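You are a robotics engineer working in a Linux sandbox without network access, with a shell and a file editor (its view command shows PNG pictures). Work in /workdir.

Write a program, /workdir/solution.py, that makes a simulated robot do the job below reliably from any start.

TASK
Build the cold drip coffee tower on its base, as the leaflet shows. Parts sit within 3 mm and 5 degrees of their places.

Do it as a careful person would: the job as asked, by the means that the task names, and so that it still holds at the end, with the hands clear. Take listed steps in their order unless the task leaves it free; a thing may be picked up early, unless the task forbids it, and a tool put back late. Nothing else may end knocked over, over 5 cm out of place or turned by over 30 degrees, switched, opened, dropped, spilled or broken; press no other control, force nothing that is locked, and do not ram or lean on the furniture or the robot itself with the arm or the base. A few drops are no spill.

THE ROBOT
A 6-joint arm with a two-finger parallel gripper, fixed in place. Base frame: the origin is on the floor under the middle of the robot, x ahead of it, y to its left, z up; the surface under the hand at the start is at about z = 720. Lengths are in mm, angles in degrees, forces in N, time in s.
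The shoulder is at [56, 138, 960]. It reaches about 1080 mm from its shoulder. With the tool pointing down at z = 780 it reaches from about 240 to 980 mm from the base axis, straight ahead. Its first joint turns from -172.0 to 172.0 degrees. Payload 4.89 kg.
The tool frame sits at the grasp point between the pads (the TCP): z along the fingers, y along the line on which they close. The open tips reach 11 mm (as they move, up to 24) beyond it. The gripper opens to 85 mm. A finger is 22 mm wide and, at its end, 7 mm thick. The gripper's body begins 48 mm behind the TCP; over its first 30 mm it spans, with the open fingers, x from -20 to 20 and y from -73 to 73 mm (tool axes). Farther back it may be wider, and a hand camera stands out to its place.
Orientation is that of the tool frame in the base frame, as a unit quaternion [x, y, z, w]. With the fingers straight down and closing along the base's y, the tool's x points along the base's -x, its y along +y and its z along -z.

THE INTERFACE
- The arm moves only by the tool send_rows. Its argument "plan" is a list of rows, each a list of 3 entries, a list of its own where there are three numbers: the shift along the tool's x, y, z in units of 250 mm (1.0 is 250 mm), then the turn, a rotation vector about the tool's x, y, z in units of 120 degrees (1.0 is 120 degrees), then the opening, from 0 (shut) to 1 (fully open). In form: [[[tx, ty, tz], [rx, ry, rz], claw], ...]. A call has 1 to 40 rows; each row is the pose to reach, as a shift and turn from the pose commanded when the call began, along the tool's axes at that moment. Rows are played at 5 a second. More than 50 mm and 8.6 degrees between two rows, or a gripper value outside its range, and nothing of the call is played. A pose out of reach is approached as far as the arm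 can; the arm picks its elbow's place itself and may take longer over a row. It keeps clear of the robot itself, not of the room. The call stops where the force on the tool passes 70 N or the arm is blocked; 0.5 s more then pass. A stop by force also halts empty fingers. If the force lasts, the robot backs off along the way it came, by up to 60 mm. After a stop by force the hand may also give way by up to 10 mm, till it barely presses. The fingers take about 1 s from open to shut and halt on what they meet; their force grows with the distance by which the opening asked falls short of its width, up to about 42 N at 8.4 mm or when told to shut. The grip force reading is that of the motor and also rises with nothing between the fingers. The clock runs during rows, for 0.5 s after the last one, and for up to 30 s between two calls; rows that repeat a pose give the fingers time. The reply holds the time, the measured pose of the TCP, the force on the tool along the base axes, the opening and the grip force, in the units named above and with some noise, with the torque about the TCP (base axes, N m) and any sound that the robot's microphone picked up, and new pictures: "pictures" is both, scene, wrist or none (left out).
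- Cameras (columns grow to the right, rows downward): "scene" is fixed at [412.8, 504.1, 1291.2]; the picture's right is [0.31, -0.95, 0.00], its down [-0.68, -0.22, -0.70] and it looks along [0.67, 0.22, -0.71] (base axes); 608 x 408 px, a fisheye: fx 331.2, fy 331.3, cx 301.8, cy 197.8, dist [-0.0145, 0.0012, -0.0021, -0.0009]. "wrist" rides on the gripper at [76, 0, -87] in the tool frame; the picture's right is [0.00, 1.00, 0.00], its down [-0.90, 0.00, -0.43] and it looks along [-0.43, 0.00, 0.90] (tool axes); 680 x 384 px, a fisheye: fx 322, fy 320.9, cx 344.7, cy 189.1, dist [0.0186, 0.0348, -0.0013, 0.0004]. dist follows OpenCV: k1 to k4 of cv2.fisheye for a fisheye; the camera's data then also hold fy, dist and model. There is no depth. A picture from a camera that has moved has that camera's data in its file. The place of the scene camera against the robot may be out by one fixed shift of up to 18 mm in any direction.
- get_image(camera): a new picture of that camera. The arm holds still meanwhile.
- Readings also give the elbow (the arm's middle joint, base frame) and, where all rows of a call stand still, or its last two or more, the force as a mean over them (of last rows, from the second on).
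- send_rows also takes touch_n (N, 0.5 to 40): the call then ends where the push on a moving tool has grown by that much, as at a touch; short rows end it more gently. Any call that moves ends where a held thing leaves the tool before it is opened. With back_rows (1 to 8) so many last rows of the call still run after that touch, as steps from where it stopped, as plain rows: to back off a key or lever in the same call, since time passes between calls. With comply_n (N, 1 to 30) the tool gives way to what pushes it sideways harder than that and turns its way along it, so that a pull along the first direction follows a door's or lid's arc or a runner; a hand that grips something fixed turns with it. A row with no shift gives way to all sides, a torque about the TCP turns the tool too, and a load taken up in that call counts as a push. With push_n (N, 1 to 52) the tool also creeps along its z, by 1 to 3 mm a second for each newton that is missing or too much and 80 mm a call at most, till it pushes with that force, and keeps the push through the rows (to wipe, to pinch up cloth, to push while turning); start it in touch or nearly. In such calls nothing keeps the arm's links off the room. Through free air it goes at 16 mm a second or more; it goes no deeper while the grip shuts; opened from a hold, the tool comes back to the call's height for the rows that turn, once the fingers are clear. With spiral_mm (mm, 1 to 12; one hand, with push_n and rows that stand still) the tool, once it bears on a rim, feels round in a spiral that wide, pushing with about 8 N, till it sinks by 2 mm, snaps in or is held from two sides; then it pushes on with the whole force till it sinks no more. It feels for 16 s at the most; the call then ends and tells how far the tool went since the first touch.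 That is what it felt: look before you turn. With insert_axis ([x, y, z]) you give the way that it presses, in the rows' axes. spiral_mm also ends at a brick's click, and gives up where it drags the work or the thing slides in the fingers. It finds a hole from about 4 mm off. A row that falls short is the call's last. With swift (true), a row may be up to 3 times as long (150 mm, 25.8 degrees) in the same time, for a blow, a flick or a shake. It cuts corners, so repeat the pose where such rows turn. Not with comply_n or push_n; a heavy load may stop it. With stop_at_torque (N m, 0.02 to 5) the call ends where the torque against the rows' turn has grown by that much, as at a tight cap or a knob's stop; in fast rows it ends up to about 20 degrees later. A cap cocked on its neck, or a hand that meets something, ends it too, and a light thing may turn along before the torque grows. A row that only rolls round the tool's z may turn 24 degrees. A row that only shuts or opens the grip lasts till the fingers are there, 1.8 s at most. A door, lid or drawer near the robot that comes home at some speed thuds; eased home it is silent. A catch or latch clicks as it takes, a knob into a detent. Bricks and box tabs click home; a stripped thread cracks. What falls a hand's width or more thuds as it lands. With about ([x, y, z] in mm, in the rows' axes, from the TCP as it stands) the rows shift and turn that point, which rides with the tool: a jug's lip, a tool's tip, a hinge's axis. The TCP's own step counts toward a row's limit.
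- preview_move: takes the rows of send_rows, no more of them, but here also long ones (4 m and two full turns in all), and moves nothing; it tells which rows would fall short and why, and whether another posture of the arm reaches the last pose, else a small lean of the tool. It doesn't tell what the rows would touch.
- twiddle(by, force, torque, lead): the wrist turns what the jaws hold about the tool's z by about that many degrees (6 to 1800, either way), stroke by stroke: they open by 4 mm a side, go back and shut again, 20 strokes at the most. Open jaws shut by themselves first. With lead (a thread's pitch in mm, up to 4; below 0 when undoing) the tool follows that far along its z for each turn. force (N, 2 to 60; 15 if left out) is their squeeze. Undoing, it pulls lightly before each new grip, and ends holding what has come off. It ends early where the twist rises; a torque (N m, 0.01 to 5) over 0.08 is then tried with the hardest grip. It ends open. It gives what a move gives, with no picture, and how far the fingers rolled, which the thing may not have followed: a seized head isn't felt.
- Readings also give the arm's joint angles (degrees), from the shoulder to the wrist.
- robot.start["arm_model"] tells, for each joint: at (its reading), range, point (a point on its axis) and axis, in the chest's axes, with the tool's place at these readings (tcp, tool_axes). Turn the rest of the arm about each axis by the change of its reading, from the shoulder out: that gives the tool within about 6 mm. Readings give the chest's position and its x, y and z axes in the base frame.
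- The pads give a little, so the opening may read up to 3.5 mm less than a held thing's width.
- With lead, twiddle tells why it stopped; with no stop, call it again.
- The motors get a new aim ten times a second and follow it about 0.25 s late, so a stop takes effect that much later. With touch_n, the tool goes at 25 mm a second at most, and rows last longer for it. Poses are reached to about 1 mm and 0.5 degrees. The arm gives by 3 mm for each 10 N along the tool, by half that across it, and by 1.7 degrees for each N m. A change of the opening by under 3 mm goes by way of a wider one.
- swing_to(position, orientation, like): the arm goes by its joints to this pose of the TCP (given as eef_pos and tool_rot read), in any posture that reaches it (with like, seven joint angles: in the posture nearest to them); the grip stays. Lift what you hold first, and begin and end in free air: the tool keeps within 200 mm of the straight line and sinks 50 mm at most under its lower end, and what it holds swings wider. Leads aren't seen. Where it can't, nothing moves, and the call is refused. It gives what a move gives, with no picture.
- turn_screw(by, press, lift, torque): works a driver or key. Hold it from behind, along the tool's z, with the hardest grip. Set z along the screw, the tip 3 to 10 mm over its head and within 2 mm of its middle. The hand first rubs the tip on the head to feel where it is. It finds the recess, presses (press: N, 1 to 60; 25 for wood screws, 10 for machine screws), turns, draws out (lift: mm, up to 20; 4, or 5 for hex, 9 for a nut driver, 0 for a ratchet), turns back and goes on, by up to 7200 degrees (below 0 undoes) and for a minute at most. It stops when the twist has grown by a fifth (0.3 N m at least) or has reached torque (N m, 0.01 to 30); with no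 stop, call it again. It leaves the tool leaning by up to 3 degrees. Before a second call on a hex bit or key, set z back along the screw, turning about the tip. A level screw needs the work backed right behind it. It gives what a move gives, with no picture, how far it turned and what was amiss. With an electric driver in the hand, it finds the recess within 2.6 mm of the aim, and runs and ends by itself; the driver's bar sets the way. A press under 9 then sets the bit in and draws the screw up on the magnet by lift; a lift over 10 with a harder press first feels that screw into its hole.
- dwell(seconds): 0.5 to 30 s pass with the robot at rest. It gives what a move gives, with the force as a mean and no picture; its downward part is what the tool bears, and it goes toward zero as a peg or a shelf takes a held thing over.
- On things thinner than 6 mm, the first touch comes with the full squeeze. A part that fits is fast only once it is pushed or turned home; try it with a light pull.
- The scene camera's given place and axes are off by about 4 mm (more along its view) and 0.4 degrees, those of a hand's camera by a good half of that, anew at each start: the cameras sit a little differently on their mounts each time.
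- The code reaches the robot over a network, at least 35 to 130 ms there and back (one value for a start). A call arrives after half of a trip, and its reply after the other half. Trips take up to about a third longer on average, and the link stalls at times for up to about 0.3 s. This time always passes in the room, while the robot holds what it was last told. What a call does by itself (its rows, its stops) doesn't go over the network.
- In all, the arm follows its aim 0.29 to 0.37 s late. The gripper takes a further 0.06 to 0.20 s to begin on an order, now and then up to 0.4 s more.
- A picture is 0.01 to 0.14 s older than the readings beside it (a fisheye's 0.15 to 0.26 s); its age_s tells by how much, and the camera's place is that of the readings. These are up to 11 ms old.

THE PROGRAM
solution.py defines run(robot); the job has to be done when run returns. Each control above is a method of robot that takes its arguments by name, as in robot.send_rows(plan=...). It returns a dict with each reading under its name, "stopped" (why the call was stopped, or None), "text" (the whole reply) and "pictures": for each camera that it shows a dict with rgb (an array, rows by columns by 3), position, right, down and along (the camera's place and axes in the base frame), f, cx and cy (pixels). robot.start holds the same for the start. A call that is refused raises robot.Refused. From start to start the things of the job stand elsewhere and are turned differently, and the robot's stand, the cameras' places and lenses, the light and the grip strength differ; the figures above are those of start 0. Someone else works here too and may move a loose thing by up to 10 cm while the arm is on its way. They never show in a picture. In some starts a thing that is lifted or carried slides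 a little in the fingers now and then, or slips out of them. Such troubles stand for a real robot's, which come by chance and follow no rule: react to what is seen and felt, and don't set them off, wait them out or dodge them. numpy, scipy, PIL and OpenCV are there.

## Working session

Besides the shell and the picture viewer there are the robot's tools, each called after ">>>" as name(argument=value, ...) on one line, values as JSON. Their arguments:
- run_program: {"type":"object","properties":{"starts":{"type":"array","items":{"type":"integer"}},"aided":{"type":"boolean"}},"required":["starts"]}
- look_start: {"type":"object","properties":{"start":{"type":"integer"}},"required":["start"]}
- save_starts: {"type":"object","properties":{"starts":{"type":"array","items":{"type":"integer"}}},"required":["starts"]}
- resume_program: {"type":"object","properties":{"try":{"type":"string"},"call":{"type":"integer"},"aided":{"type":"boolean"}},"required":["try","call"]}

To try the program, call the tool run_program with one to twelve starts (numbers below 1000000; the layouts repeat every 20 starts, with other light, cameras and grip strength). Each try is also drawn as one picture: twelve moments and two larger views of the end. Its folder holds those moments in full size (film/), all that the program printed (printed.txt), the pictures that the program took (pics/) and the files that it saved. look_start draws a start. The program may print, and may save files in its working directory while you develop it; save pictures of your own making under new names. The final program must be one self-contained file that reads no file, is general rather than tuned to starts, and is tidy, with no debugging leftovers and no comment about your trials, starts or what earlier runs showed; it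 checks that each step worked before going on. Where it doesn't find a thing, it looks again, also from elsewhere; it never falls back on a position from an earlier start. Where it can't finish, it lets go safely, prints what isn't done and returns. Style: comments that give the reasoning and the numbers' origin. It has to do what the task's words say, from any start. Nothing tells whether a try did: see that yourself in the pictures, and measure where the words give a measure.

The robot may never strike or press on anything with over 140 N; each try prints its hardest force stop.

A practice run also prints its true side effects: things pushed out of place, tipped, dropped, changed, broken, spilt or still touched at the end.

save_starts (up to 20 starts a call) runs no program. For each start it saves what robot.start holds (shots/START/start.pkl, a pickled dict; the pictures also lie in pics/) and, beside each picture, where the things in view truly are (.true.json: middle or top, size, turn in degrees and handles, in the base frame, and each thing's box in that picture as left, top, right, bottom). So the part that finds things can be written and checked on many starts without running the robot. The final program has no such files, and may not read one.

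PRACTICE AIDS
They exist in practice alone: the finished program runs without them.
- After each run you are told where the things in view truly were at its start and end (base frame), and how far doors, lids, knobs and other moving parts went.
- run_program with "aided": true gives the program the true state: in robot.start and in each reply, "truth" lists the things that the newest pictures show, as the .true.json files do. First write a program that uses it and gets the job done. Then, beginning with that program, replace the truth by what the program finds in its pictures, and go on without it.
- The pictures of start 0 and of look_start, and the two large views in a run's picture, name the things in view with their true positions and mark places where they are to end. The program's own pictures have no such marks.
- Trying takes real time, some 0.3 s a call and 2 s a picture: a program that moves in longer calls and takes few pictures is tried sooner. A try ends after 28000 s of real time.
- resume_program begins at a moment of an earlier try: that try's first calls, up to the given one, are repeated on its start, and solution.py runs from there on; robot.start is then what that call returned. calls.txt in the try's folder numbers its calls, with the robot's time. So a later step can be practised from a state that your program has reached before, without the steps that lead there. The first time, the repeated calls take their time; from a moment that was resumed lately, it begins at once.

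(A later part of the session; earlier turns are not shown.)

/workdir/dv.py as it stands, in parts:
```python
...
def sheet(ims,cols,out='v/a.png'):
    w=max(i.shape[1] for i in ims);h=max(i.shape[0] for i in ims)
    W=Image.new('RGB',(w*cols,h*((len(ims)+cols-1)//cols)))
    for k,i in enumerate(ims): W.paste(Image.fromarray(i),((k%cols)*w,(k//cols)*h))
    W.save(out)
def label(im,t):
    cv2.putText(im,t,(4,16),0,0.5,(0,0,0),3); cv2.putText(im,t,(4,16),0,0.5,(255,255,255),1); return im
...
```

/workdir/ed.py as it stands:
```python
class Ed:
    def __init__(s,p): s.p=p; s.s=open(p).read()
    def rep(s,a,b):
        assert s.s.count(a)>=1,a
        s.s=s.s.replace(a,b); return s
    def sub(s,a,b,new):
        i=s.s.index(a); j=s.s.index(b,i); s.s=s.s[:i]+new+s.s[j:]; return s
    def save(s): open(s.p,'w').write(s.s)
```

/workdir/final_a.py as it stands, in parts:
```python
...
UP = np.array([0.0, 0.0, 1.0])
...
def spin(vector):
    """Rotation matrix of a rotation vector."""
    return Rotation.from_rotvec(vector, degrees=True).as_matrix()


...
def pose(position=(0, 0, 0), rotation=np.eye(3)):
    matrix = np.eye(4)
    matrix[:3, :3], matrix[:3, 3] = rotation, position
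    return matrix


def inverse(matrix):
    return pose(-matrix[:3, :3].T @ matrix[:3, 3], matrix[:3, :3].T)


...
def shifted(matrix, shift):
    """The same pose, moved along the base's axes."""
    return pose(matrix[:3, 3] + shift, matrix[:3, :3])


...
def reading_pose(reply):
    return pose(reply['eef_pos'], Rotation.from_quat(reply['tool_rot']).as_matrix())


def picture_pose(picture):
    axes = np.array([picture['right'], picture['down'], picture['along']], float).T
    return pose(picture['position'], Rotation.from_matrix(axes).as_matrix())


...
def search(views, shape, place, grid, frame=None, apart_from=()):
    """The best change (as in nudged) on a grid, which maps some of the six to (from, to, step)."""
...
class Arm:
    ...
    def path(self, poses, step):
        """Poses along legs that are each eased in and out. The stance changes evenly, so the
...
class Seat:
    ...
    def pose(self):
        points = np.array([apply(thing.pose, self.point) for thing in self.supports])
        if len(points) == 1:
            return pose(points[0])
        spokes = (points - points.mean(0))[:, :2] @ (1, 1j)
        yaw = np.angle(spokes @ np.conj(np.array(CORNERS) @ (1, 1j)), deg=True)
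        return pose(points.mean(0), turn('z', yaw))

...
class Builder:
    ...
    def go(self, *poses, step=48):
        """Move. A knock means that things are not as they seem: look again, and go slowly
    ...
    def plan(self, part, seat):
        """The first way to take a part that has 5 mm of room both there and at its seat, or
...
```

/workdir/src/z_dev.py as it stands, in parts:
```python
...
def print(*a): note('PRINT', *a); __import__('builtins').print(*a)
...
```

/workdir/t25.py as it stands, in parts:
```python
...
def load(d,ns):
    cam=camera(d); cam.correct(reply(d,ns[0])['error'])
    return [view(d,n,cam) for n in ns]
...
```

View /workdir/runs/021_start112/film.png

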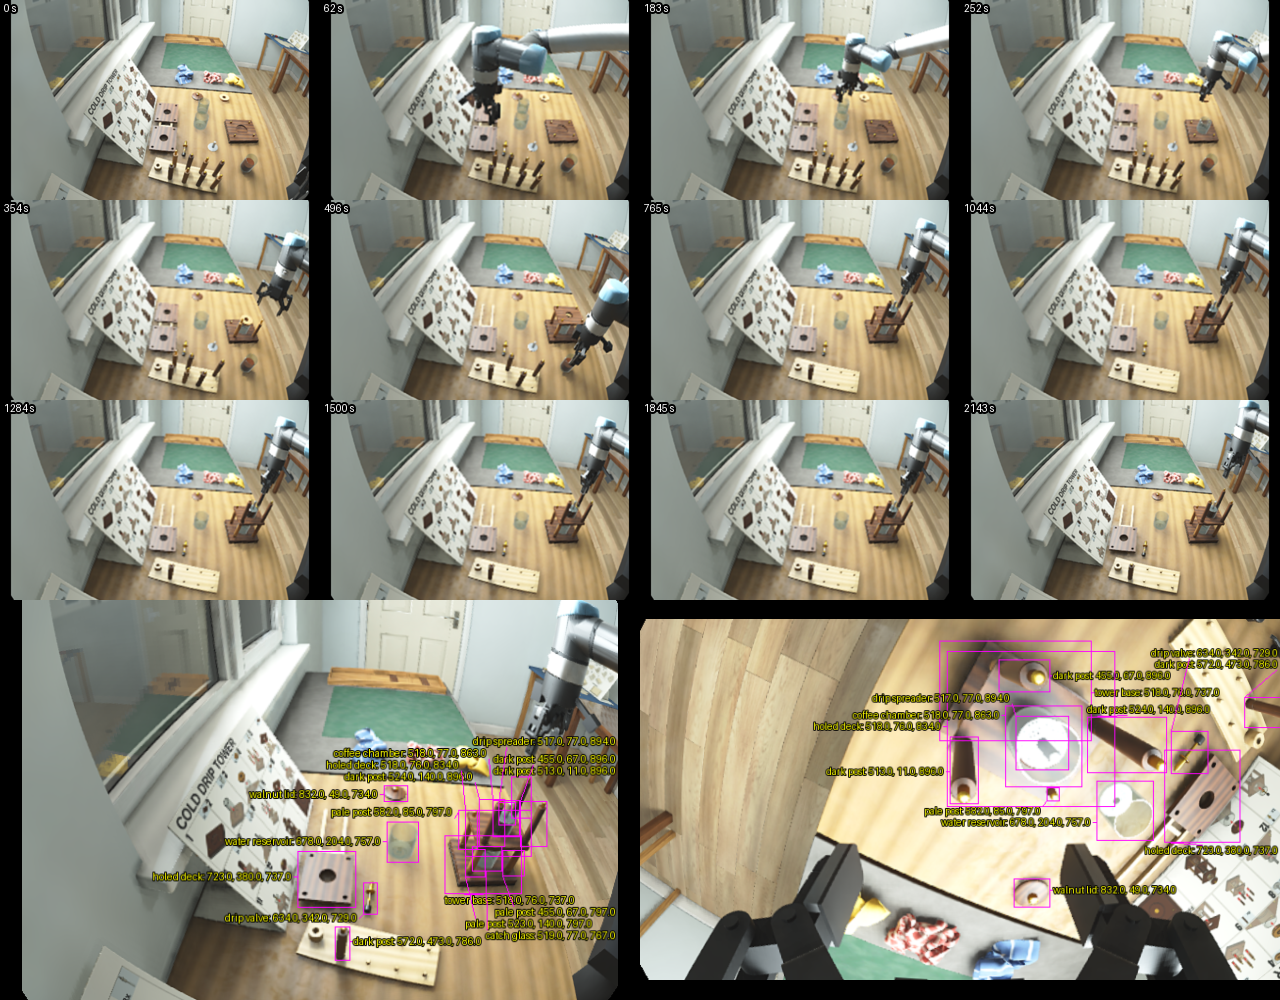

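```bash
cd /workdir && cat runs/021_start112/pics/003_wrist.json; echo; python3 - <<'E'
import json,glob,re
calls={int(l.split()[0]):float(l.split()[1]) for l in open('runs/021_start112/calls.txt')}
for f in sorted(glob.glob('runs/021_start112/pics/*_wrist.json'),key=lambda f:int(re.search(r'(\d+)_wrist',f)[1])):
    n=int(re.search(r'(\d+)_wrist',f)[1])
    if n and 560<calls.get(n,0)<1010:
        j=json.load(open(f)); print(n,calls[n],[round(x) for x in j['position']],[round(x,2) for x in j['along']])
E
cat dv.py | head -60
```

```text
{"position": [460.7, 0.4, 1100.0], "right": [-0.005, 1.0, -0.0029], "down": [0.9644, 0.0056, 0.2645], "along": [0.2645, -0.0014, -0.9644], "f": 322.0, "cx": 344.7, "cy": 189.1, "fy": 320.9, "dist": [0.0186, 0.0348, -0.0013, 0.0004], "model": "fisheye", "age_s": 0.206}
288 560.8 [476, 190, 1037] [0.43, -0.0, -0.9]
291 566.5 [441, 75, 1015] [0.43, 0.0, -0.9]
297 576.7 [441, 77, 1070] [0.43, 0.0, -0.9]
301 585.2 [543, 146, 1068] [-0.15, -0.41, -0.9]
304 588.4 [488, 224, 958] [0.42, 0.11, -0.9]
306 590.5 [488, 224, 883] [0.41, 0.11, -0.9]
313 601.0 [510, 6, 1078] [0.43, -0.0, -0.9]
316 606.7 [438, 75, 1054] [0.44, 0.0, -0.9]
323 619.1 [437, 76, 1095] [0.45, -0.0, -0.89]
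326 624.9 [543, 147, 1097] [-0.15, -0.4, -0.9]
329 632.5 [398, 319, 1018] [0.41, 0.14, -0.9]
331 634.9 [398, 318, 967] [0.4, 0.14, -0.9]
339 649.2 [517, 254, 1081] [0.43, -0.0, -0.9]
342 653.9 [447, 140, 1057] [0.43, -0.0, -0.9]
348 663.9 [446, 141, 1112] [0.43, -0.0, -0.9]
351 673.8 [548, 69, 1111] [-0.15, 0.41, -0.9]
354 676.7 [494, 358, 1017] [0.36, 0.23, -0.9]
356 679.0 [493, 358, 966] [0.36, 0.24, -0.9]
364 687.7 [352, -25, 1080] [0.42, -0.11, -0.9]
367 691.1 [381, 85, 1057] [0.42, -0.11, -0.9]
373 697.1 [381, 87, 1112] [0.42, -0.12, -0.9]
376 700.8 [460, -9, 1112] [-0.04, 0.43, -0.9]
380 705.1 [421, 373, 1017] [0.35, 0.24, -0.91]
382 707.1 [422, 374, 966] [0.35, 0.24, -0.9]
389 714.7 [409, -80, 1081] [0.42, -0.11, -0.9]
392 718.0 [434, 28, 1056] [0.42, -0.11, -0.9]
409 736.3 [404, -83, 1080] [0.42, -0.11, -0.9]
412 739.7 [434, 28, 1056] [0.42, -0.11, -0.9]
441 771.1 [404, -84, 1081] [0.42, -0.11, -0.9]
444 779.8 [433, 29, 1056] [0.42, -0.12, -0.9]
485 837.5 [420, 373, 949] [0.36, 0.24, -0.9]
493 846.3 [421, 374, 1017] [0.36, 0.23, -0.9]
495 848.8 [423, 374, 967] [0.36, 0.24, -0.9]
503 857.3 [404, -83, 1078] [0.41, -0.11, -0.9]
506 861.2 [435, 28, 1057] [0.41, -0.11, -0.9]
522 889.9 [405, -83, 1079] [0.42, -0.11, -0.9]
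525 894.1 [435, 29, 1057] [0.42, -0.11, -0.9]
552 922.3 [437, 30, 1110] [0.41, -0.12, -0.9]
555 925.7 [552, 71, 1111] [-0.25, -0.36, -0.9]
559 930.8 [438, 32, 1126] [0.42, -0.12, -0.9]
561 934.8 [439, 32, 1076] [0.42, -0.12, -0.9]
569 948.7 [405, -83, 1081] [0.42, -0.11, -0.9]
572 952.6 [434, 28, 1057] [0.42, -0.11, -0.9]
588 973.4 [405, -84, 1081] [0.42, -0.11, -0.9]
591 976.4 [436, 28, 1057] [0.43, -0.11, -0.9]
605 991.1 [436, 29, 1112] [0.42, -0.11, -0.9]
609 995.4 [552, 72, 1113] [-0.25, -0.36, -0.9]
613 999.6 [439, 31, 1127] [0.41, -0.12, -0.9]
615 1002.1 [439, 32, 1076] [0.41, -0.12, -0.91]
622 1009.5 [406, -82, 1081] [0.42, -0.12, -0.9]
# dev helpers
import pickle,glob,time,sys,cv2,numpy as np
from PIL import Image
np.set_printoptions(suppress=True,precision=2,linewidth=200)
L=lambda f:pickle.load(open(f,'rb'))
def overlay(view,items,centre=None,size=160,zoom=3,rgb=None):
    from lib import apply
    im=np.clip(view.image if rgb is None else rgb,0,255).astype(np.uint8)
    pts=[view.project(apply(p,view.edges(s,p,a)[0])) for s,p,a in items]
    if centre is None:
        allp=np.vstack(pts); centre=(allp.min(0)+allp.max(0))/2 if len(allp) else np.array([340,190])
    M=np.array([[zoom,0,size*zoom/2-centre[0]*zoom],[0,zoom,size*zoom/2-centre[1]*zoom]],float)
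    out=cv2.warpAffine(im,M,(int(size*zoom),int(size*zoom)),flags=cv2.INTER_CUBIC)
    for P,col in zip(pts,[(0,255,0),(255,0,255),(0,255,255),(255,0,0)]*5):
        for u in P: cv2.circle(out,tuple(np.round((M[:,:2]@u+M[:,2])*8).astype(int)),7,col,-1,cv2.LINE_AA,3)
    return out
def sheet(ims,cols,out='v/a.png'):
    w=max(i.shape[1] for i in ims);h=max(i.shape[0] for i in ims)
    W=Image.new('RGB',(w*cols,h*((len(ims)+cols-1)//cols)))
    for k,i in enumerate(ims): W.paste(Image.fromarray(i),((k%cols)*w,(k//cols)*h))
    W.save(out)
def label(im,t):
    cv2.putText(im,t,(4,16),0,0.5,(0,0,0),3); cv2.putText(im,t,(4,16),0,0.5,(255,255,255),1); return im
def shapes():
    import lib
    return {v.name:v for v in vars(lib).values() if isinstance(v,lib.Shape)}
def reply(d,n):
    r=L(f'{d}/v{n:03d}.pkl'); p=r['pictures']['wrist']; p['rgb']=cv2.imdecode(p['rgb'],cv2.IMREAD_COLOR); return r
def camera(d):
    import lib
    return lib.Camera(reply(d,1))
def view(d,n,cam,things=True):
    import lib
    r=reply(d,n); S=shapes()
    th=[lib.Thing(S[a],b) for a,b in r['things']] if things else []
    v=lib.View(cam,r,th); v.r=r; v.th=th; v.n=n; return v
def stream(f):
    out=[]
    with open(f,'rb') as h:
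        while True:
            try: out.append(pickle.load(h))
            except EOFError: return out
def own(v,name,place):
    c=[t for t in v.th if t.shape.name==name]
    return [min(c,key=lambda t:np.linalg.norm(t.pose[:3,3]-place[:3,3]))] if c else []
```

```bash
cd /workdir && cat > t55.py <<'E'
from dv import *
d=sys.argv[1]; ims=[]
for n in sys.argv[2:]:
    ims.append(label(np.array(Image.open(f'{d}/pics/{int(n):03d}_wrist.png').convert('RGB')),n))
sheet(ims,2)
E
python3 t55.py runs/021_start112 389 392 409 412 552 555
```

```text
(no output)
```

View /workdir/v/a.png

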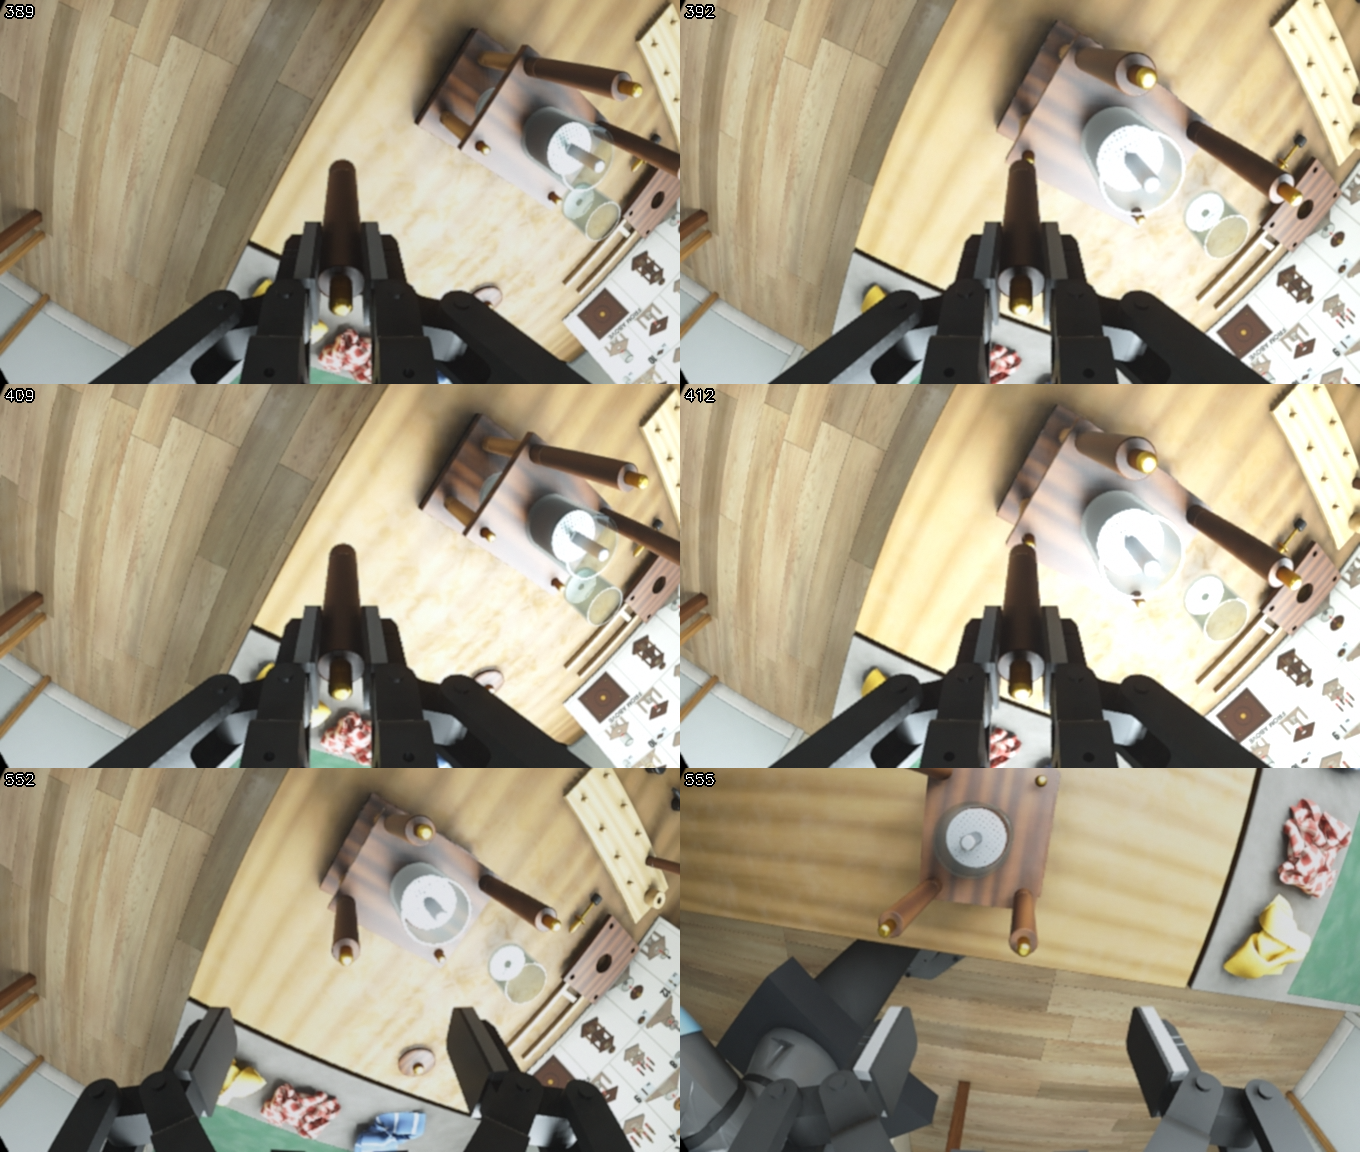

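```bash
cd /workdir && sed -n 1,39p src/z_dev.py | cut -c1-220; sed -n 100,130p src/z_dev.py | cut -c1-220; grep -n "# DEV" src/[a-e]*.py | cut -c1-210
```

```text
# ---- development only
import pickle, time, traceback
np.set_printoptions(suppress=True, precision=1, linewidth=250)
STATE = {'n': 0, 'calls': 0, 'robot': None, 't': 0, 'truth': []}
def fmt(a):
    if isinstance(a, (float, np.floating)): return f'{a:.2f}'
    return str(a)
def note(*a):
    with open('log.txt', 'a') as f: f.write(f"[{STATE['calls']} v{STATE['n']}] " + ' '.join(map(fmt, a)) + '\n')
def ypr(tool):
    yaw = heading(tool[:3, 1]) - 90
    return np.array([wrap(yaw), rotvec(down(yaw).T @ tool[:3, :3])[1]])
def delta(a, b, frame):
    m = inverse(frame) @ b @ inverse(a) @ frame
    return np.r_[m[:3, 3], rotvec(m)]
def true_of(self, thing, place):
    key = {'base': 'tower base', 'deck': 'holed deck', 'reservoir': 'water reservoir', 'valve': 'drip valve', 'lid': 'walnut lid', 'rack': 'peg board'}.get(thing.shape.name, thing.shape.name)
    c = apply(place, thing.shape.middle())
    T = [t for t in STATE['truth'] if t['name'] == key]
    if not T: return ''
    t = min(T, key=lambda t: np.linalg.norm(c - t['centre']))
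    return f"ERR {c - t['centre']} tilt {t['tilt']}"
def truth_now(thing):
    key = {'base': 'tower base', 'deck': 'holed deck', 'reservoir': 'water reservoir', 'valve': 'drip valve', 'lid': 'walnut lid'}.get(thing.shape.name, thing.shape.name)
    b = STATE['builder']; others = [t.middle() for t in b.things(thing) if t.shape is thing.shape]
    return 'TRUE ' + ' '.join(f"{t['centre']} tilt {t['tilt']} yaw {t['yaw']}" for t in STATE['seen'] if t['name'] == key and all(np.linalg.norm(o - t['centre']) > 8 for o in others))[:110]
def keep(view, thing, place, tag):
    with open('fits.pkl', 'ab') as f: pickle.dump((view.n, thing.shape.name, place, tag), f)
def note_follow(views, thing, place, frame, fits, kept, moved):
    STATE['follow'] = f"k{kept:.2f} m{moved:.2f}" + (f" {delta(place, fits[1], frame)}" if moved > kept + 0.04 else '')
    if moved > kept + 0.04: note('  follow', thing.shape.name, STATE['follow'], 'kept', delta(place, fits[0], frame))
def note_fit(self, views, thing, place, score):
    note(' fit', thing.shape.name, len(views), score, 'moved', place[:3, 3] - thing.pose[:3, 3], rotvec(place @ inverse(thing.pose)), true_of(self, thing, place))
    keep(views[-1], thing, place, 'fit')
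def save_view(self, view, reply):
    STATE['n'] += 1; view.n = STATE['n']
    if reply.get('truth') is not None:
Builder.fit = dev_fit
if RESUME:
    def dev_stock(self):
        self.table, self.arm.aim, self.arm.opening = RESUME['table'], RESUME['aim'], RESUME['opening']; self.camera.correct(RESUME['error'])
        for n in ('fixtures', 'loose', 'built'): setattr(self, n, [Thing(SHAPES[a], b) for a, b in RESUME[n]])
        self.base, self.socket, self.rack, self.rails = self.built[0], *self.fixtures[:3]
        STATE['calls'] = RESUME['call']
    Builder.take_stock = dev_stock
real_run = run
def print(*a): note('PRINT', *a); __import__('builtins').print(*a)
def run(robot):
    t0 = time.process_time(); spy = Spy(robot)
    if RESUME:
        st = dict(RESUME['start']); st['pictures'] = {'wrist': dict(st['pictures']['wrist'], rgb=np.zeros((384, 680, 3), np.uint8))}
        real_init = Builder.__init__
        def dev_init(self, r):
            r.start = st; real_init(self, r); self.arm.reply = robot.start
        Builder.__init__ = dev_init
        STATE['start'] = RESUME['start']
    else:
        st = robot.start
        STATE['start'] = {k: st[k] for k in ('eef_pos', 'tool_rot', 'width', 'chest position', 'arm_model')}
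        STATE['start']['pictures'] = {'wrist': {k: v for k, v in st['pictures']['wrist'].items() if k != 'rgb'}}
    try: real_run(spy)
    except Exception:
        note(traceback.format_exc()); print(traceback.format_exc()[-700:])
    note('END cpu', time.process_time() - t0)
src/c_vision.py:334:    note_follow(views, thing, place, frame, fits, kept, moved)  # DEV
src/d_arm.py:154:            note('MISS', self.error())  # DEV
src/e_task.py:307:        return save_view(self, View(self.camera, reply, self.things()), reply)  # DEV
src/e_task.py:401:                note('pump', score, apply(inverse(self.rack.pose), place[:3, 3])[:2])  # DEV
src/e_task.py:422:        note('kit', np.array([score for score, _ in found]) * 100)  # DEV
src/e_task.py:434:        note('leaflet', change, agreement(views, LEAFLETS, nudged(sheets, change, foot)))  # DEV
src/e_task.py:454:                note('found', shape.name, score, place[:2, 3], true_of(self, self.loose[-1], place))  # DEV
src/e_task.py:471:        note('table', error, felt)  # DEV
src/e_task.py:479:        note('calib', self.camera.error, min(agreement([view], DECK, deck.pose, [deck]) for view in close))  # DEV
src/e_task.py:493:        note('posts', np.sort(paleness) * 100)  # DEV
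src/e_task.py:505:        note_fit(self, views, thing, fit, score)  # DEV
src/e_task.py:514:                note('spot', part.shape.name, score, place[:3, 3], 'tilt', angle_between(place[:3, 2], UP), true_of(self, part, place))  # DEV
src/e_task.py:515:                keep(views[-1], part, place, 'spot')  # DEV
src/e_task.py:535:        note('RELOCATE', board.shape.name, score, None if place is None else delta(board.pose, place, board.pose))  # DEV
src/e_task.py:557:            note('guesses', turned, [(round(float(s), 2), apply(p, shape.middle()).round().tolist()) for s, p in found if not self.taken(shape, p)][:3], truth_now(part))  # DEV
src/e_task.py:642:            note('take', part.shape.name, part.pose[:3, 3], 'yaw,pitch', ypr(plan.tool), 'open', plan.opening, 'room', plan.room)  # DEV
src/e_task.py:671:        note('grip', self.arm.width, self.arm.reply['grip_force'], 'miss', (inverse(at) @ tool)[:3, 3], 'F', self.arm.reply['contact_force'])  # DEV
src/e_task.py:691:        note('hold', score, delta(view.tool @ self.hold, place, pads), 'w', self.arm.width, true_of(self, part, place))  # DEV
src/e_task.py:692:        keep(view, part, place, 'hold')  # DEV
src/e_task.py:728:                note('down', force, offset[:2], 'short', miss[2], 'at', miss[:2], 'F', self.arm.reply['contact_force'], felt)  # DEV
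src/e_task.py:749:            note('put', gap, ypr(goal))  # DEV
src/e_task.py:775:        note('inspect', part.shape.name, score, delta(seat.pose, fit, pose(seat.pose[:3, 3])), STATE['follow'], true_of(self, part, fit))  # DEV
src/e_task.py:776:        keep(views[0], part, fit, 'inspect'), keep(views[1], part, fit, 'inspect')  # DEV
src/e_task.py:890:                note('SETBACK', shape.name, setback)  # DEV
```

```bash
cd /workdir && cat > replay.py <<'E'
# replay the pictures of an unaided try through the dev build: python3 replay.py 021_start112 LASTCALL [srcdir]
import sys,os,glob,json,re,pickle,numpy as np
from PIL import Image
name,last=sys.argv[1],int(sys.argv[2]); srcdir=sys.argv[3] if len(sys.argv)>3 else 'src'; d=os.path.abspath('runs/'+name)
G={'__name__':'sol'}; exec(compile(''.join(open(f).read() for f in sorted(glob.glob(srcdir+'/[a-z]_*.py'))),'sol','exec'),G); globals().update({k:v for k,v in G.items() if k not in ('print','__name__')})
st=pickle.load(open(f'shots/{int(name.split("start")[1])%20}/start.pkl','rb'))
def pic(n):
    j=json.load(open(f'{d}/pics/{n:03d}_wrist.json')); j['rgb']=np.array(Image.open(f'{d}/pics/{n:03d}_wrist.png').convert('RGB')); return j
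ns=sorted(int(re.search(r'(\d+)_wrist',f)[1]) for f in glob.glob(d+'/pics/*_wrist.png')); ns=[n for n in ns[1:] if n+1 not in ns]
given=inverse(reading_pose(st))@picture_pose(st['pictures']['wrist'])
st['pictures']['wrist']=pic(0); t=picture_pose(pic(0))@inverse(given); st['eef_pos'],st['tool_rot']=t[:3,3],Rotation.from_matrix(t[:3,:3]).as_quat()
class R:
    Refused=KeyError
    def __init__(s): s.start=st; s.p=reading_pose(st); s.w=85
    def preview_move(s,plan): return dict(text='every row is in reach')
    def send_rows(s,plan,pictures=None,touch_n=None):
        t,r,c=plan[-1]; b=G['STATE'].get('b'); out={}
        s.p=b.arm.aim@pose(np.array(t)*250,spin(np.array(r)*120))
        s.w=c*85 if c>0 else s.gw
        return dict(stopped=None,text='',t=0,grip_force=0,contact_force=0,eef_pos=s.p[:3,3],tool_rot=Rotation.from_matrix(s.p[:3,:3]).as_quat(),width=s.w)
robot=R(); B=G['Builder']; init=B.__init__
def i2(s,r): init(s,r); G['STATE']['b']=s
B.__init__=i2
def picture(arm):
    n=ns.pop(0)
    if n>last: raise SystemExit
    p=pic(n); t=picture_pose(p)@inverse(given); G['STATE']['calls']=n
    off=np.linalg.norm(t[:3,3]-arm.aim[:3,3])
    if off>3: G['note']('OFF',off)
    return dict(arm.reply,eef_pos=t[:3,3],tool_rot=Rotation.from_matrix(t[:3,:3]).as_quat(),pictures={'wrist':p})
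G['Arm'].picture=picture
feel=G['Arm'].feel
def f2(arm,goal,*a):
    if not G['STATE'].get('felt'): G['STATE']['felt']=1; feel(arm,shifted(goal,15*UP)); return True
    return feel(arm,goal,*a)
G['Arm'].feel=f2
ap=B.approach
def a2(s,part,seat): o=ap(s,part,seat); robot.gw=o.width-1.5; return o
B.approach=a2
def ins(s,goal,seat,tries):
    ok=not(ns and picture_pose(pic(ns[0]))[2,3]-(goal@given)[2,3]<70 and G['STATE'].get('step',0)>=9 and G['STATE']['step']<13) and ns[0] not in FAIL
    G['note']('INSERT seat',seat.pose[:3,3],'tool',goal[:3,3],ok); s.go(shifted(goal,0 if ok else (seat.entry+5)*UP)); return ok
FAIL=eval(os.environ.get('FAIL','[]'))
B.insert=ins
os.makedirs('rep/'+name,exist_ok=True); os.chdir('rep/'+name); os.system('rm -f *')
G['run'](robot)
E
FAIL="[485]" timeout 560 python3 replay.py 021_start112 565; grep -v "found\|pump" rep/021_start112/log.txt | sed -n '1,8p'; sed -n '/STEP 6/,$p' rep/021_start112/log.txt | grep -v "grip\|take\|spot" | cut -c1-170
```

```text
cork ring: it is not seen on its seat; trying again
Stopped: 'builder'. Not fitted: cork ring, pale post, pale post, pale post, pale post, lower deck, coffee chamber, drip spreader, dark post, dark post, dark post, dark post, upper deck, reservoir, valve, lid.
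[25 v7] kit [56.2 62.  80.7 74.5]
[25 v7] leaflet [-2.  0.  0.  0.  0.  0.] 0.75
[40 v10] OFF 3.25
[51 v13] table 0.00 True
[51 v13] calib [ 1.3  1.2 -1.2 -0.2 -0.2  0. ] 0.77
[51 v13] kit [61.6 69.3 89.8 84. ]
[51 v13] leaflet [2. 0. 0. 0. 0. 0.] 0.73
[63 v16]  fit rack 3 0.89 moved [ 0.4 -0.1  0. ] [0.  0.  0.2] 
```

```bash
cd /workdir && sed -n '/STEP 0/,$p' rep/021_start112/log.txt | cut -c1-170 | head -40; python3 - <<'E'
import json,glob,re
calls={int(l.split()[0]):float(l.split()[1]) for l in open('runs/021_start112/calls.txt')}
for f in sorted(glob.glob('runs/021_start112/pics/*_wrist.json'),key=lambda f:int(re.search(r'(\d+)_wrist',f)[1])):
    n=int(re.search(r'(\d+)_wrist',f)[1])
    if 63<n<135:
        j=json.load(open(f)); print(n,calls[n],[round(x) for x in j['position']],[round(x,2) for x in j['along']])
E
```

```text
[72 v18] STEP 0 catch glass t 0
[72 v18] take catch glass [740.8 110.2 720. ] yaw,pitch [0. 0.] open 72.60 room 30.70
[75 v19] spot catch glass 0.62 [740.9 110.4 720. ] tilt 0.00 
[78 v20]  fit catch glass 1 0.68 moved [0.  0.2 0. ] [0. 0. 0.] 
[78 v20]  fit catch glass 2 0.66 moved [ 0. -0.  0.] [0. 0. 0.] 
[81 v20] grip 55.10 0 miss [0. 0. 0.] F 0
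[82 v20] put 94.73 [0. 0.]
[86 v21]   follow catch glass k0.57 m0.62 [-0.4  0.6 -1.5 -0.1 -0.2  0. ] kept [-0.7 -0.1  0.4 -0.8 -0.9  0. ]
[86 v21] hold 0.57 [-0.7 -0.1  0.4 -0.8 -0.9  0. ] w 55.10 
[86 v21]  fit base 1 0.73 moved [-0.2  0.3  0. ] [ 0.   0.  -0.1] 
[89 v22]   follow catch glass k0.50 m0.56 [-0.   0.7 -1.7  0.5  1.  -0. ] kept [ 0.1 -0.3  0.2 -0.5 -0.2  0. ]
[89 v22] hold 0.50 [ 0.1 -0.3  0.2 -0.5 -0.2  0. ] w 55.10 
[89 v22] INSERT seat [517.1  75.6 734. ] tool [516.6  76.1 792. ] True
[99 v24] inspect catch glass 0.67 [ 1.1  0.3  0.  -0.1  0.   0. ] k0.67 m0.67 
[99 v24] STEP 1 cork ring t 0
[99 v24] take cork ring [721.3 -66.  720. ] yaw,pitch [-15.   0.] open 74.60 room 50.20
[103 v25] spot cork ring 0.78 [721.2 -65.5 720. ] tilt 0.00 
[105 v26]  fit cork ring 1 0.66 moved [0.1 0.2 0. ] [0. 0. 0.] 
[105 v26]  fit cork ring 2 0.75 moved [-0.1 -0.1  0. ] [0. 0. 0.] 
[108 v26] grip 57.10 0 miss [0. 0. 0.] F 0
[109 v26] put 50.20 [0. 0.]
[113 v27] hold 0.65 [-0.5  0.7 -0.2 -0.3  0.3  0. ] w 57.10 
[113 v27]  fit catch glass 1 0.68 moved [-0.4  0.4  0. ] [0. 0. 0.] 
[116 v28] hold 0.73 [ 0.  -0.  -0.   0.1  0.4 -0. ] w 57.10 
[116 v28] INSERT seat [517.8  76.3 793.3] tool [517.1  75.7 817.5] True
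[130 v28] OFF 106.43
[134 v29] OFF 60.52
[134 v30]   follow cork ring k0.17 m0.22 [ 3.8 -0.6  8.   1.   0.2  0. ] kept [-0.1  0.2  0.  -0.1 -0.1  0. ]
[134 v30] inspect cork ring 0.17 [-0.1  0.2  0.  -0.1 -0.1  0. ] k0.17 m0.22 [ 3.8 -0.6  8.   1.   0.2  0. ] 
[134 v30] PRINT cork ring: it is not seen on its seat; trying again
[134 v30] SETBACK cork ring it is not seen on its seat
[140 v30] OFF 71.33
[144 v31] OFF 70.91
[147 v32] OFF 300.01
[147 v33] PRINT Stopped: 'builder'. Not fitted: cork ring, pale post, pale post, pale post, pale post, lower deck, coffee chamber, drip spreader, dark post, dark post, da
[148 v33] END cpu 91.32
67 189.8 [508, 0, 931] [0.05, 0.43, -0.9]
72 196.5 [528, 150, 931] [-0.06, -0.43, -0.9]
75 200.6 [665, 110, 969] [0.43, 0.0, -0.9]
78 206.1 [665, 110, 902] [0.43, 0.0, -0.9]
86 220.0 [475, 191, 943] [0.43, -0.0, -0.9]
89 224.1 [440, 76, 920] [0.43, -0.0, -0.9]
96 232.9 [441, 76, 967] [0.43, -0.0, -0.9]
99 236.6 [542, 147, 967] [-0.14, -0.41, -0.9]
103 243.2 [648, -45, 935] [0.42, -0.12, -0.9]
105 245.0 [648, -45, 849] [0.41, -0.12, -0.9]
113 253.8 [512, 5, 956] [0.43, 0.0, -0.9]
116 259.1 [441, 76, 932] [0.44, -0.01, -0.9]
130 284.9 [511, 7, 954] [0.45, -0.01, -0.89]
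134 291.2 [445, 76, 935] [0.41, -0.0, -0.91]
```

```bash
cd /workdir && python3 - <<'E'
from ed import Ed
e=Ed('replay.py')
e.sub("    ok=not(ns","    G['note']('INSERT","    ok=np.linalg.norm(picture_pose(pic(ns[0]))[:2,3]-(goal@given)[:2,3])<12\n")
e.rep("G['STATE']['b']=s","G['STATE']['b']=G['STATE']['builder']=s; G['STATE']['seen']=[]")
e.save()
E
grep -n "ok=" replay.py; timeout 570 python3 replay.py 021_start112 445;  sed -n '/STEP 1 /,/STEP 2/p;/STEP 6/,$p' rep/021_start112/log.txt | grep -v "grip\|take\|spot" | cut -c1-170
```

```text
41:    ok=np.linalg.norm(picture_pose(pic(ns[0]))[:2,3]-(goal@given)[:2,3])<12
45:os.makedirs('rep/'+name,exist_ok=True); os.chdir('rep/'+name); os.system('rm -f *')
dark post: it does not go in; trying again
[99 v24] STEP 1 cork ring t 0
[105 v26]  fit cork ring 1 0.66 moved [0.1 0.2 0. ] [0. 0. 0.] 
[105 v26]  fit cork ring 2 0.75 moved [-0.1 -0.1  0. ] [0. 0. 0.] 
[109 v26] put 50.20 [0. 0.]
[113 v27] hold 0.65 [-0.5  0.7 -0.2 -0.3  0.3  0. ] w 57.10 
[113 v27]  fit catch glass 1 0.68 moved [-0.4  0.4  0. ] [0. 0. 0.] 
[116 v28] hold 0.73 [ 0.  -0.  -0.   0.1  0.4 -0. ] w 57.10 
[116 v28] INSERT seat [517.8  76.3 793.3] tool [517.1  75.7 817.5] False
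[118 v28] put 50.00 [-0.  -0.8]
[130 v29]   follow cork ring k0.62 m0.66 [ 0.3 -0.1 -0.5 -0.1 -4.8  0. ] kept [ 0.4 -0.1  0.2  0.1 -2.6  0. ]
[130 v29] hold 0.62 [ 0.4 -0.1  0.2  0.1 -2.6  0. ] w 57.10 
[130 v29]  fit catch glass 1 0.70 moved [-0.1 -0.4  0. ] [0. 0. 0.] 
[134 v30] hold 0.72 [-0.3  0.1 -0.2 -0.2 -1.5  0. ] w 57.10 
[134 v30] INSERT seat [517.7  76.  793.3] tool [518.1  75.4 817.5] True
[144 v32] inspect cork ring 0.83 [ 0.5  0.1  0.  -0.1  0.1  0. ] k0.83 m0.83 
[144 v32] STEP 2 pale post t 0
[248 v56] STEP 6 deck t 0
[255 v58]  fit deck 1 0.85 moved [ 0.1 -0.1  0. ] [ 0.   0.  -0.1] 
[255 v58]  fit deck 2 0.88 moved [-0.  0.  0.] [0. 0. 0.] 
[259 v58] put 18.14 [46.6  0. ]
[262 v59] hold 0.78 [-0.5  0.3  0.  -0.1 -0.4 -0.2] w 37.50 
[262 v59]  fit pale post 1 0.52 moved [-0. -0.  0.] [-0. -0.  0.] 
[262 v59]  fit pale post 1 0.54 moved [-0.6 -0.6  0. ] [-0.2  0.2  0. ] 
[262 v59]  fit pale post 1 0.62 moved [ 0.1 -0.7  0. ] [-0.2  0.1 -0. ] 
[262 v59]  fit pale post 1 0.56 moved [-0.3  0.2  0. ] [-0. -0. -0.] 
[266 v60] hold 0.77 [-0.   0.   0.  -0.1  0.1 -0. ] w 37.50 
[266 v60] INSERT seat [516.9  75.4 829. ] tool [492.7  97.4 847.6] True
[275 v62] inspect deck 0.80 [-0.2  0.1  0.   0.  -0.  -0.1] k0.80 m0.80 
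[275 v62] STEP 7 coffee chamber t 0
[281 v64]  fit coffee chamber 1 0.62 moved [0.3 0.3 0. ] [0. 0. 0.] 
[281 v64]  fit coffee chamber 2 0.65 moved [-0.1 -0.1  0. ] [0. 0. 0.] 
[285 v64] put 32.83 [0. 0.]
[288 v65] hold 0.53 [-0.5 -0.1  0.2 -1.1 -1.5  0. ] w 50.10 
[288 v65]  fit deck 1 0.79 moved [-0.2 -0.1  0. ] [0. 0. 0.] 
[291 v66]   follow coffee chamber k0.47 m0.53 [-0.2  0.7 -1.1  0.9  1.2 -0. ] kept [ 0.  -0.2 -0.1 -0.5  0.  -0. ]
[291 v66] hold 0.47 [ 0.  -0.2 -0.1 -0.5  0.  -0. ] w 50.10 
[291 v66] INSERT seat [516.5  75.4 825. ] tool [516.3  75.8 893.4] True
[301 v68] inspect coffee chamber 0.65 [-0.6  0.2  0.   0.1  0.   0. ] k0.65 m0.66 
[301 v68] STEP 8 drip spreader t 0
[306 v70]  fit drip spreader 1 0.79 moved [-0.1 -0.1  0. ] [0. 0. 0.] 
[306 v70]  fit drip spreader 2 0.78 moved [0. 0. 0.] [0. 0. 0.] 
[310 v70] put 57.14 [0. 0.]
[313 v71] hold 0.42 [-0.7  0.6 -0.3 -0.3  1.   0. ] w 7.90 
[313 v71]  fit coffee chamber 1 0.67 moved [-0.2  0.4  0. ] [0. 0. 0.] 
[316 v72] hold 0.51 [ 0.1 -0.1 -0.1 -0.2  0.3 -0. ] w 7.90 
[316 v72] INSERT seat [515.7  76.  874. ] tool [514.8  75.5 919.8] True
[326 v74] inspect drip spreader 0.78 [ 0.1 -0.2  0.  -0.2  0.1  0. ] k0.78 m0.79 
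[326 v74] STEP 9 dark post t 0
[329 v75]  fit dark post 1 0.66 moved [-0.4  0.7  0. ] [-0.1  0.  -0. ] 
[331 v76]  fit dark post 1 0.71 moved [0.2 0.1 0. ] [ 0.  -0.1 -0. ] 
[331 v76]  fit dark post 2 0.73 moved [ 0. -0.  0.] [ 0. -0.  0.] 
[335 v76] put 20.91 [ 0. -0.]
[339 v77] hold 0.75 [-0.7  0.6 -0.  -0.3  0.1 -0. ] w 15.50 
[339 v77]  fit pale post 1 0.55 moved [-0.   0.6  0. ] [-0.1  0.4 -0. ] 
[342 v78] hold 0.69 [-0.1  0.   0.1  0.  -0.   0. ] w 15.50 
[342 v78] INSERT seat [522.6 139.6 839. ] tool [521.8 139.1 935.1] True
[351 v80] inspect dark post 0.68 [-0.5 -0.2  0.  -0.   0.2  0. ] k0.68 m0.69 
[351 v80] STEP 10 dark post t 0
[354 v81]  fit dark post 1 0.70 moved [-0.2  0.4  0. ] [ 0. -0. -0.] 
[356 v82]  fit dark post 1 0.76 moved [0.4 0.5 0. ] [ 0. -0.  0.] 
[356 v82]  fit dark post 2 0.78 moved [ 0.  -0.1  0. ] [-0. -0.  0.] 
[360 v82] put 23.46 [-15.   0.]
[364 v83] hold 0.69 [-0.   0.6  0.1 -0.2  0.1  0. ] w 15.50 
[364 v83]  fit pale post 1 0.54 moved [-0.5 -0.1  0. ] [-0.  0.  0.] 
[367 v84] hold 0.62 [-0.  -0.   0.1 -0.  -0.  -0. ] w 15.50 
[367 v84] INSERT seat [453.   66.4 839. ] tool [452.8  65.9 935.2] True
[376 v86] inspect dark post 0.68 [ 0.6  0.1  0.  -0.   0.2  0. ] k0.68 m0.68 
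[376 v86] STEP 11 dark post t 0
[380 v87]  fit dark post 1 0.71 moved [-0.3  0.8  0. ] [-0.  0. -0.] 
[382 v88]  fit dark post 1 0.75 moved [ 0.2 -0.   0. ] [ 0. -0.  0.] 
[382 v88]  fit dark post 2 0.78 moved [-0.1  0.1  0. ] [0. 0. 0.] 
[386 v88] put 20.89 [-15.  -0.]
[389 v89] hold 0.73 [-0.   0.7  0.1  0.  -0.  -0. ] w 15.50 
[389 v89]   follow pale post k0.52 m0.57 [-1.4 -0.1  0.   3.2 -3.3  0. ] kept [-1.4 -0.2  0.   0.2  0.1 -0. ]
[389 v89]  fit pale post 1 0.52 moved [-1.4 -0.2  0. ] [ 0.2  0.1 -0. ] 
[392 v89] OFF 4.49
[392 v90] hold 0.65 [-0.   0.   0.   0.   0.1 -0. ] w 15.50 
[392 v90] INSERT seat [510.6  10.9 839. ] tool [510.4  10.3 935.2] False
[394 v90] put 22.33 [-15.   -0.1]
[409 v90] OFF 4.14
[409 v91] hold 0.72 [-0.2 -0.   0.1 -0.2  0.1 -0. ] w 15.50 
[409 v91]   follow pale post k0.53 m0.57 [-0.9 -0.8  0.   2.5 -3.2  0. ] kept [ 0.6  0.6  0.  -0.   0.1 -0. ]
[409 v91]  fit pale post 1 0.53 moved [0.6 0.6 0. ] [-0.   0.1 -0. ] 
[412 v91] OFF 5.71
[412 v92] hold 0.66 [-0.1  0.   0.1  0.   0.  -0. ] w 15.50 
[412 v92] INSERT seat [511.4  11.5 839. ] tool [510.8  11.1 935.3] False
[414 v92] put 21.69 [-15.   -0.1]
[441 v92] OFF 38.30
[441 v93] hold 0.73 [-0.4 -0.   0.  -0.1 -0.1  0. ] w 15.50 
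[441 v93]   follow pale post k0.52 m0.60 [ 0.  -0.6  0.   2.9 -4.1  0. ] kept [ 0.2 -0.1  0.  -0.1 -0.1  0. ]
[441 v93]  fit pale post 1 0.52 moved [ 0.2 -0.1  0. ] [-0.1 -0.1  0. ] 
[444 v93] OFF 5.62
[444 v94] hold 0.66 [-0.2 -0.   0.1  0.  -0.   0. ] w 15.50 
[444 v94] INSERT seat [511.4  11.7 839. ] tool [510.3  11.4 935.5] False
[446 v94] PRINT dark post: it does not go in; trying again
[446 v94] SETBACK dark post it does not go in
[446 v94] put 59.16 [33.6  0. ]
```

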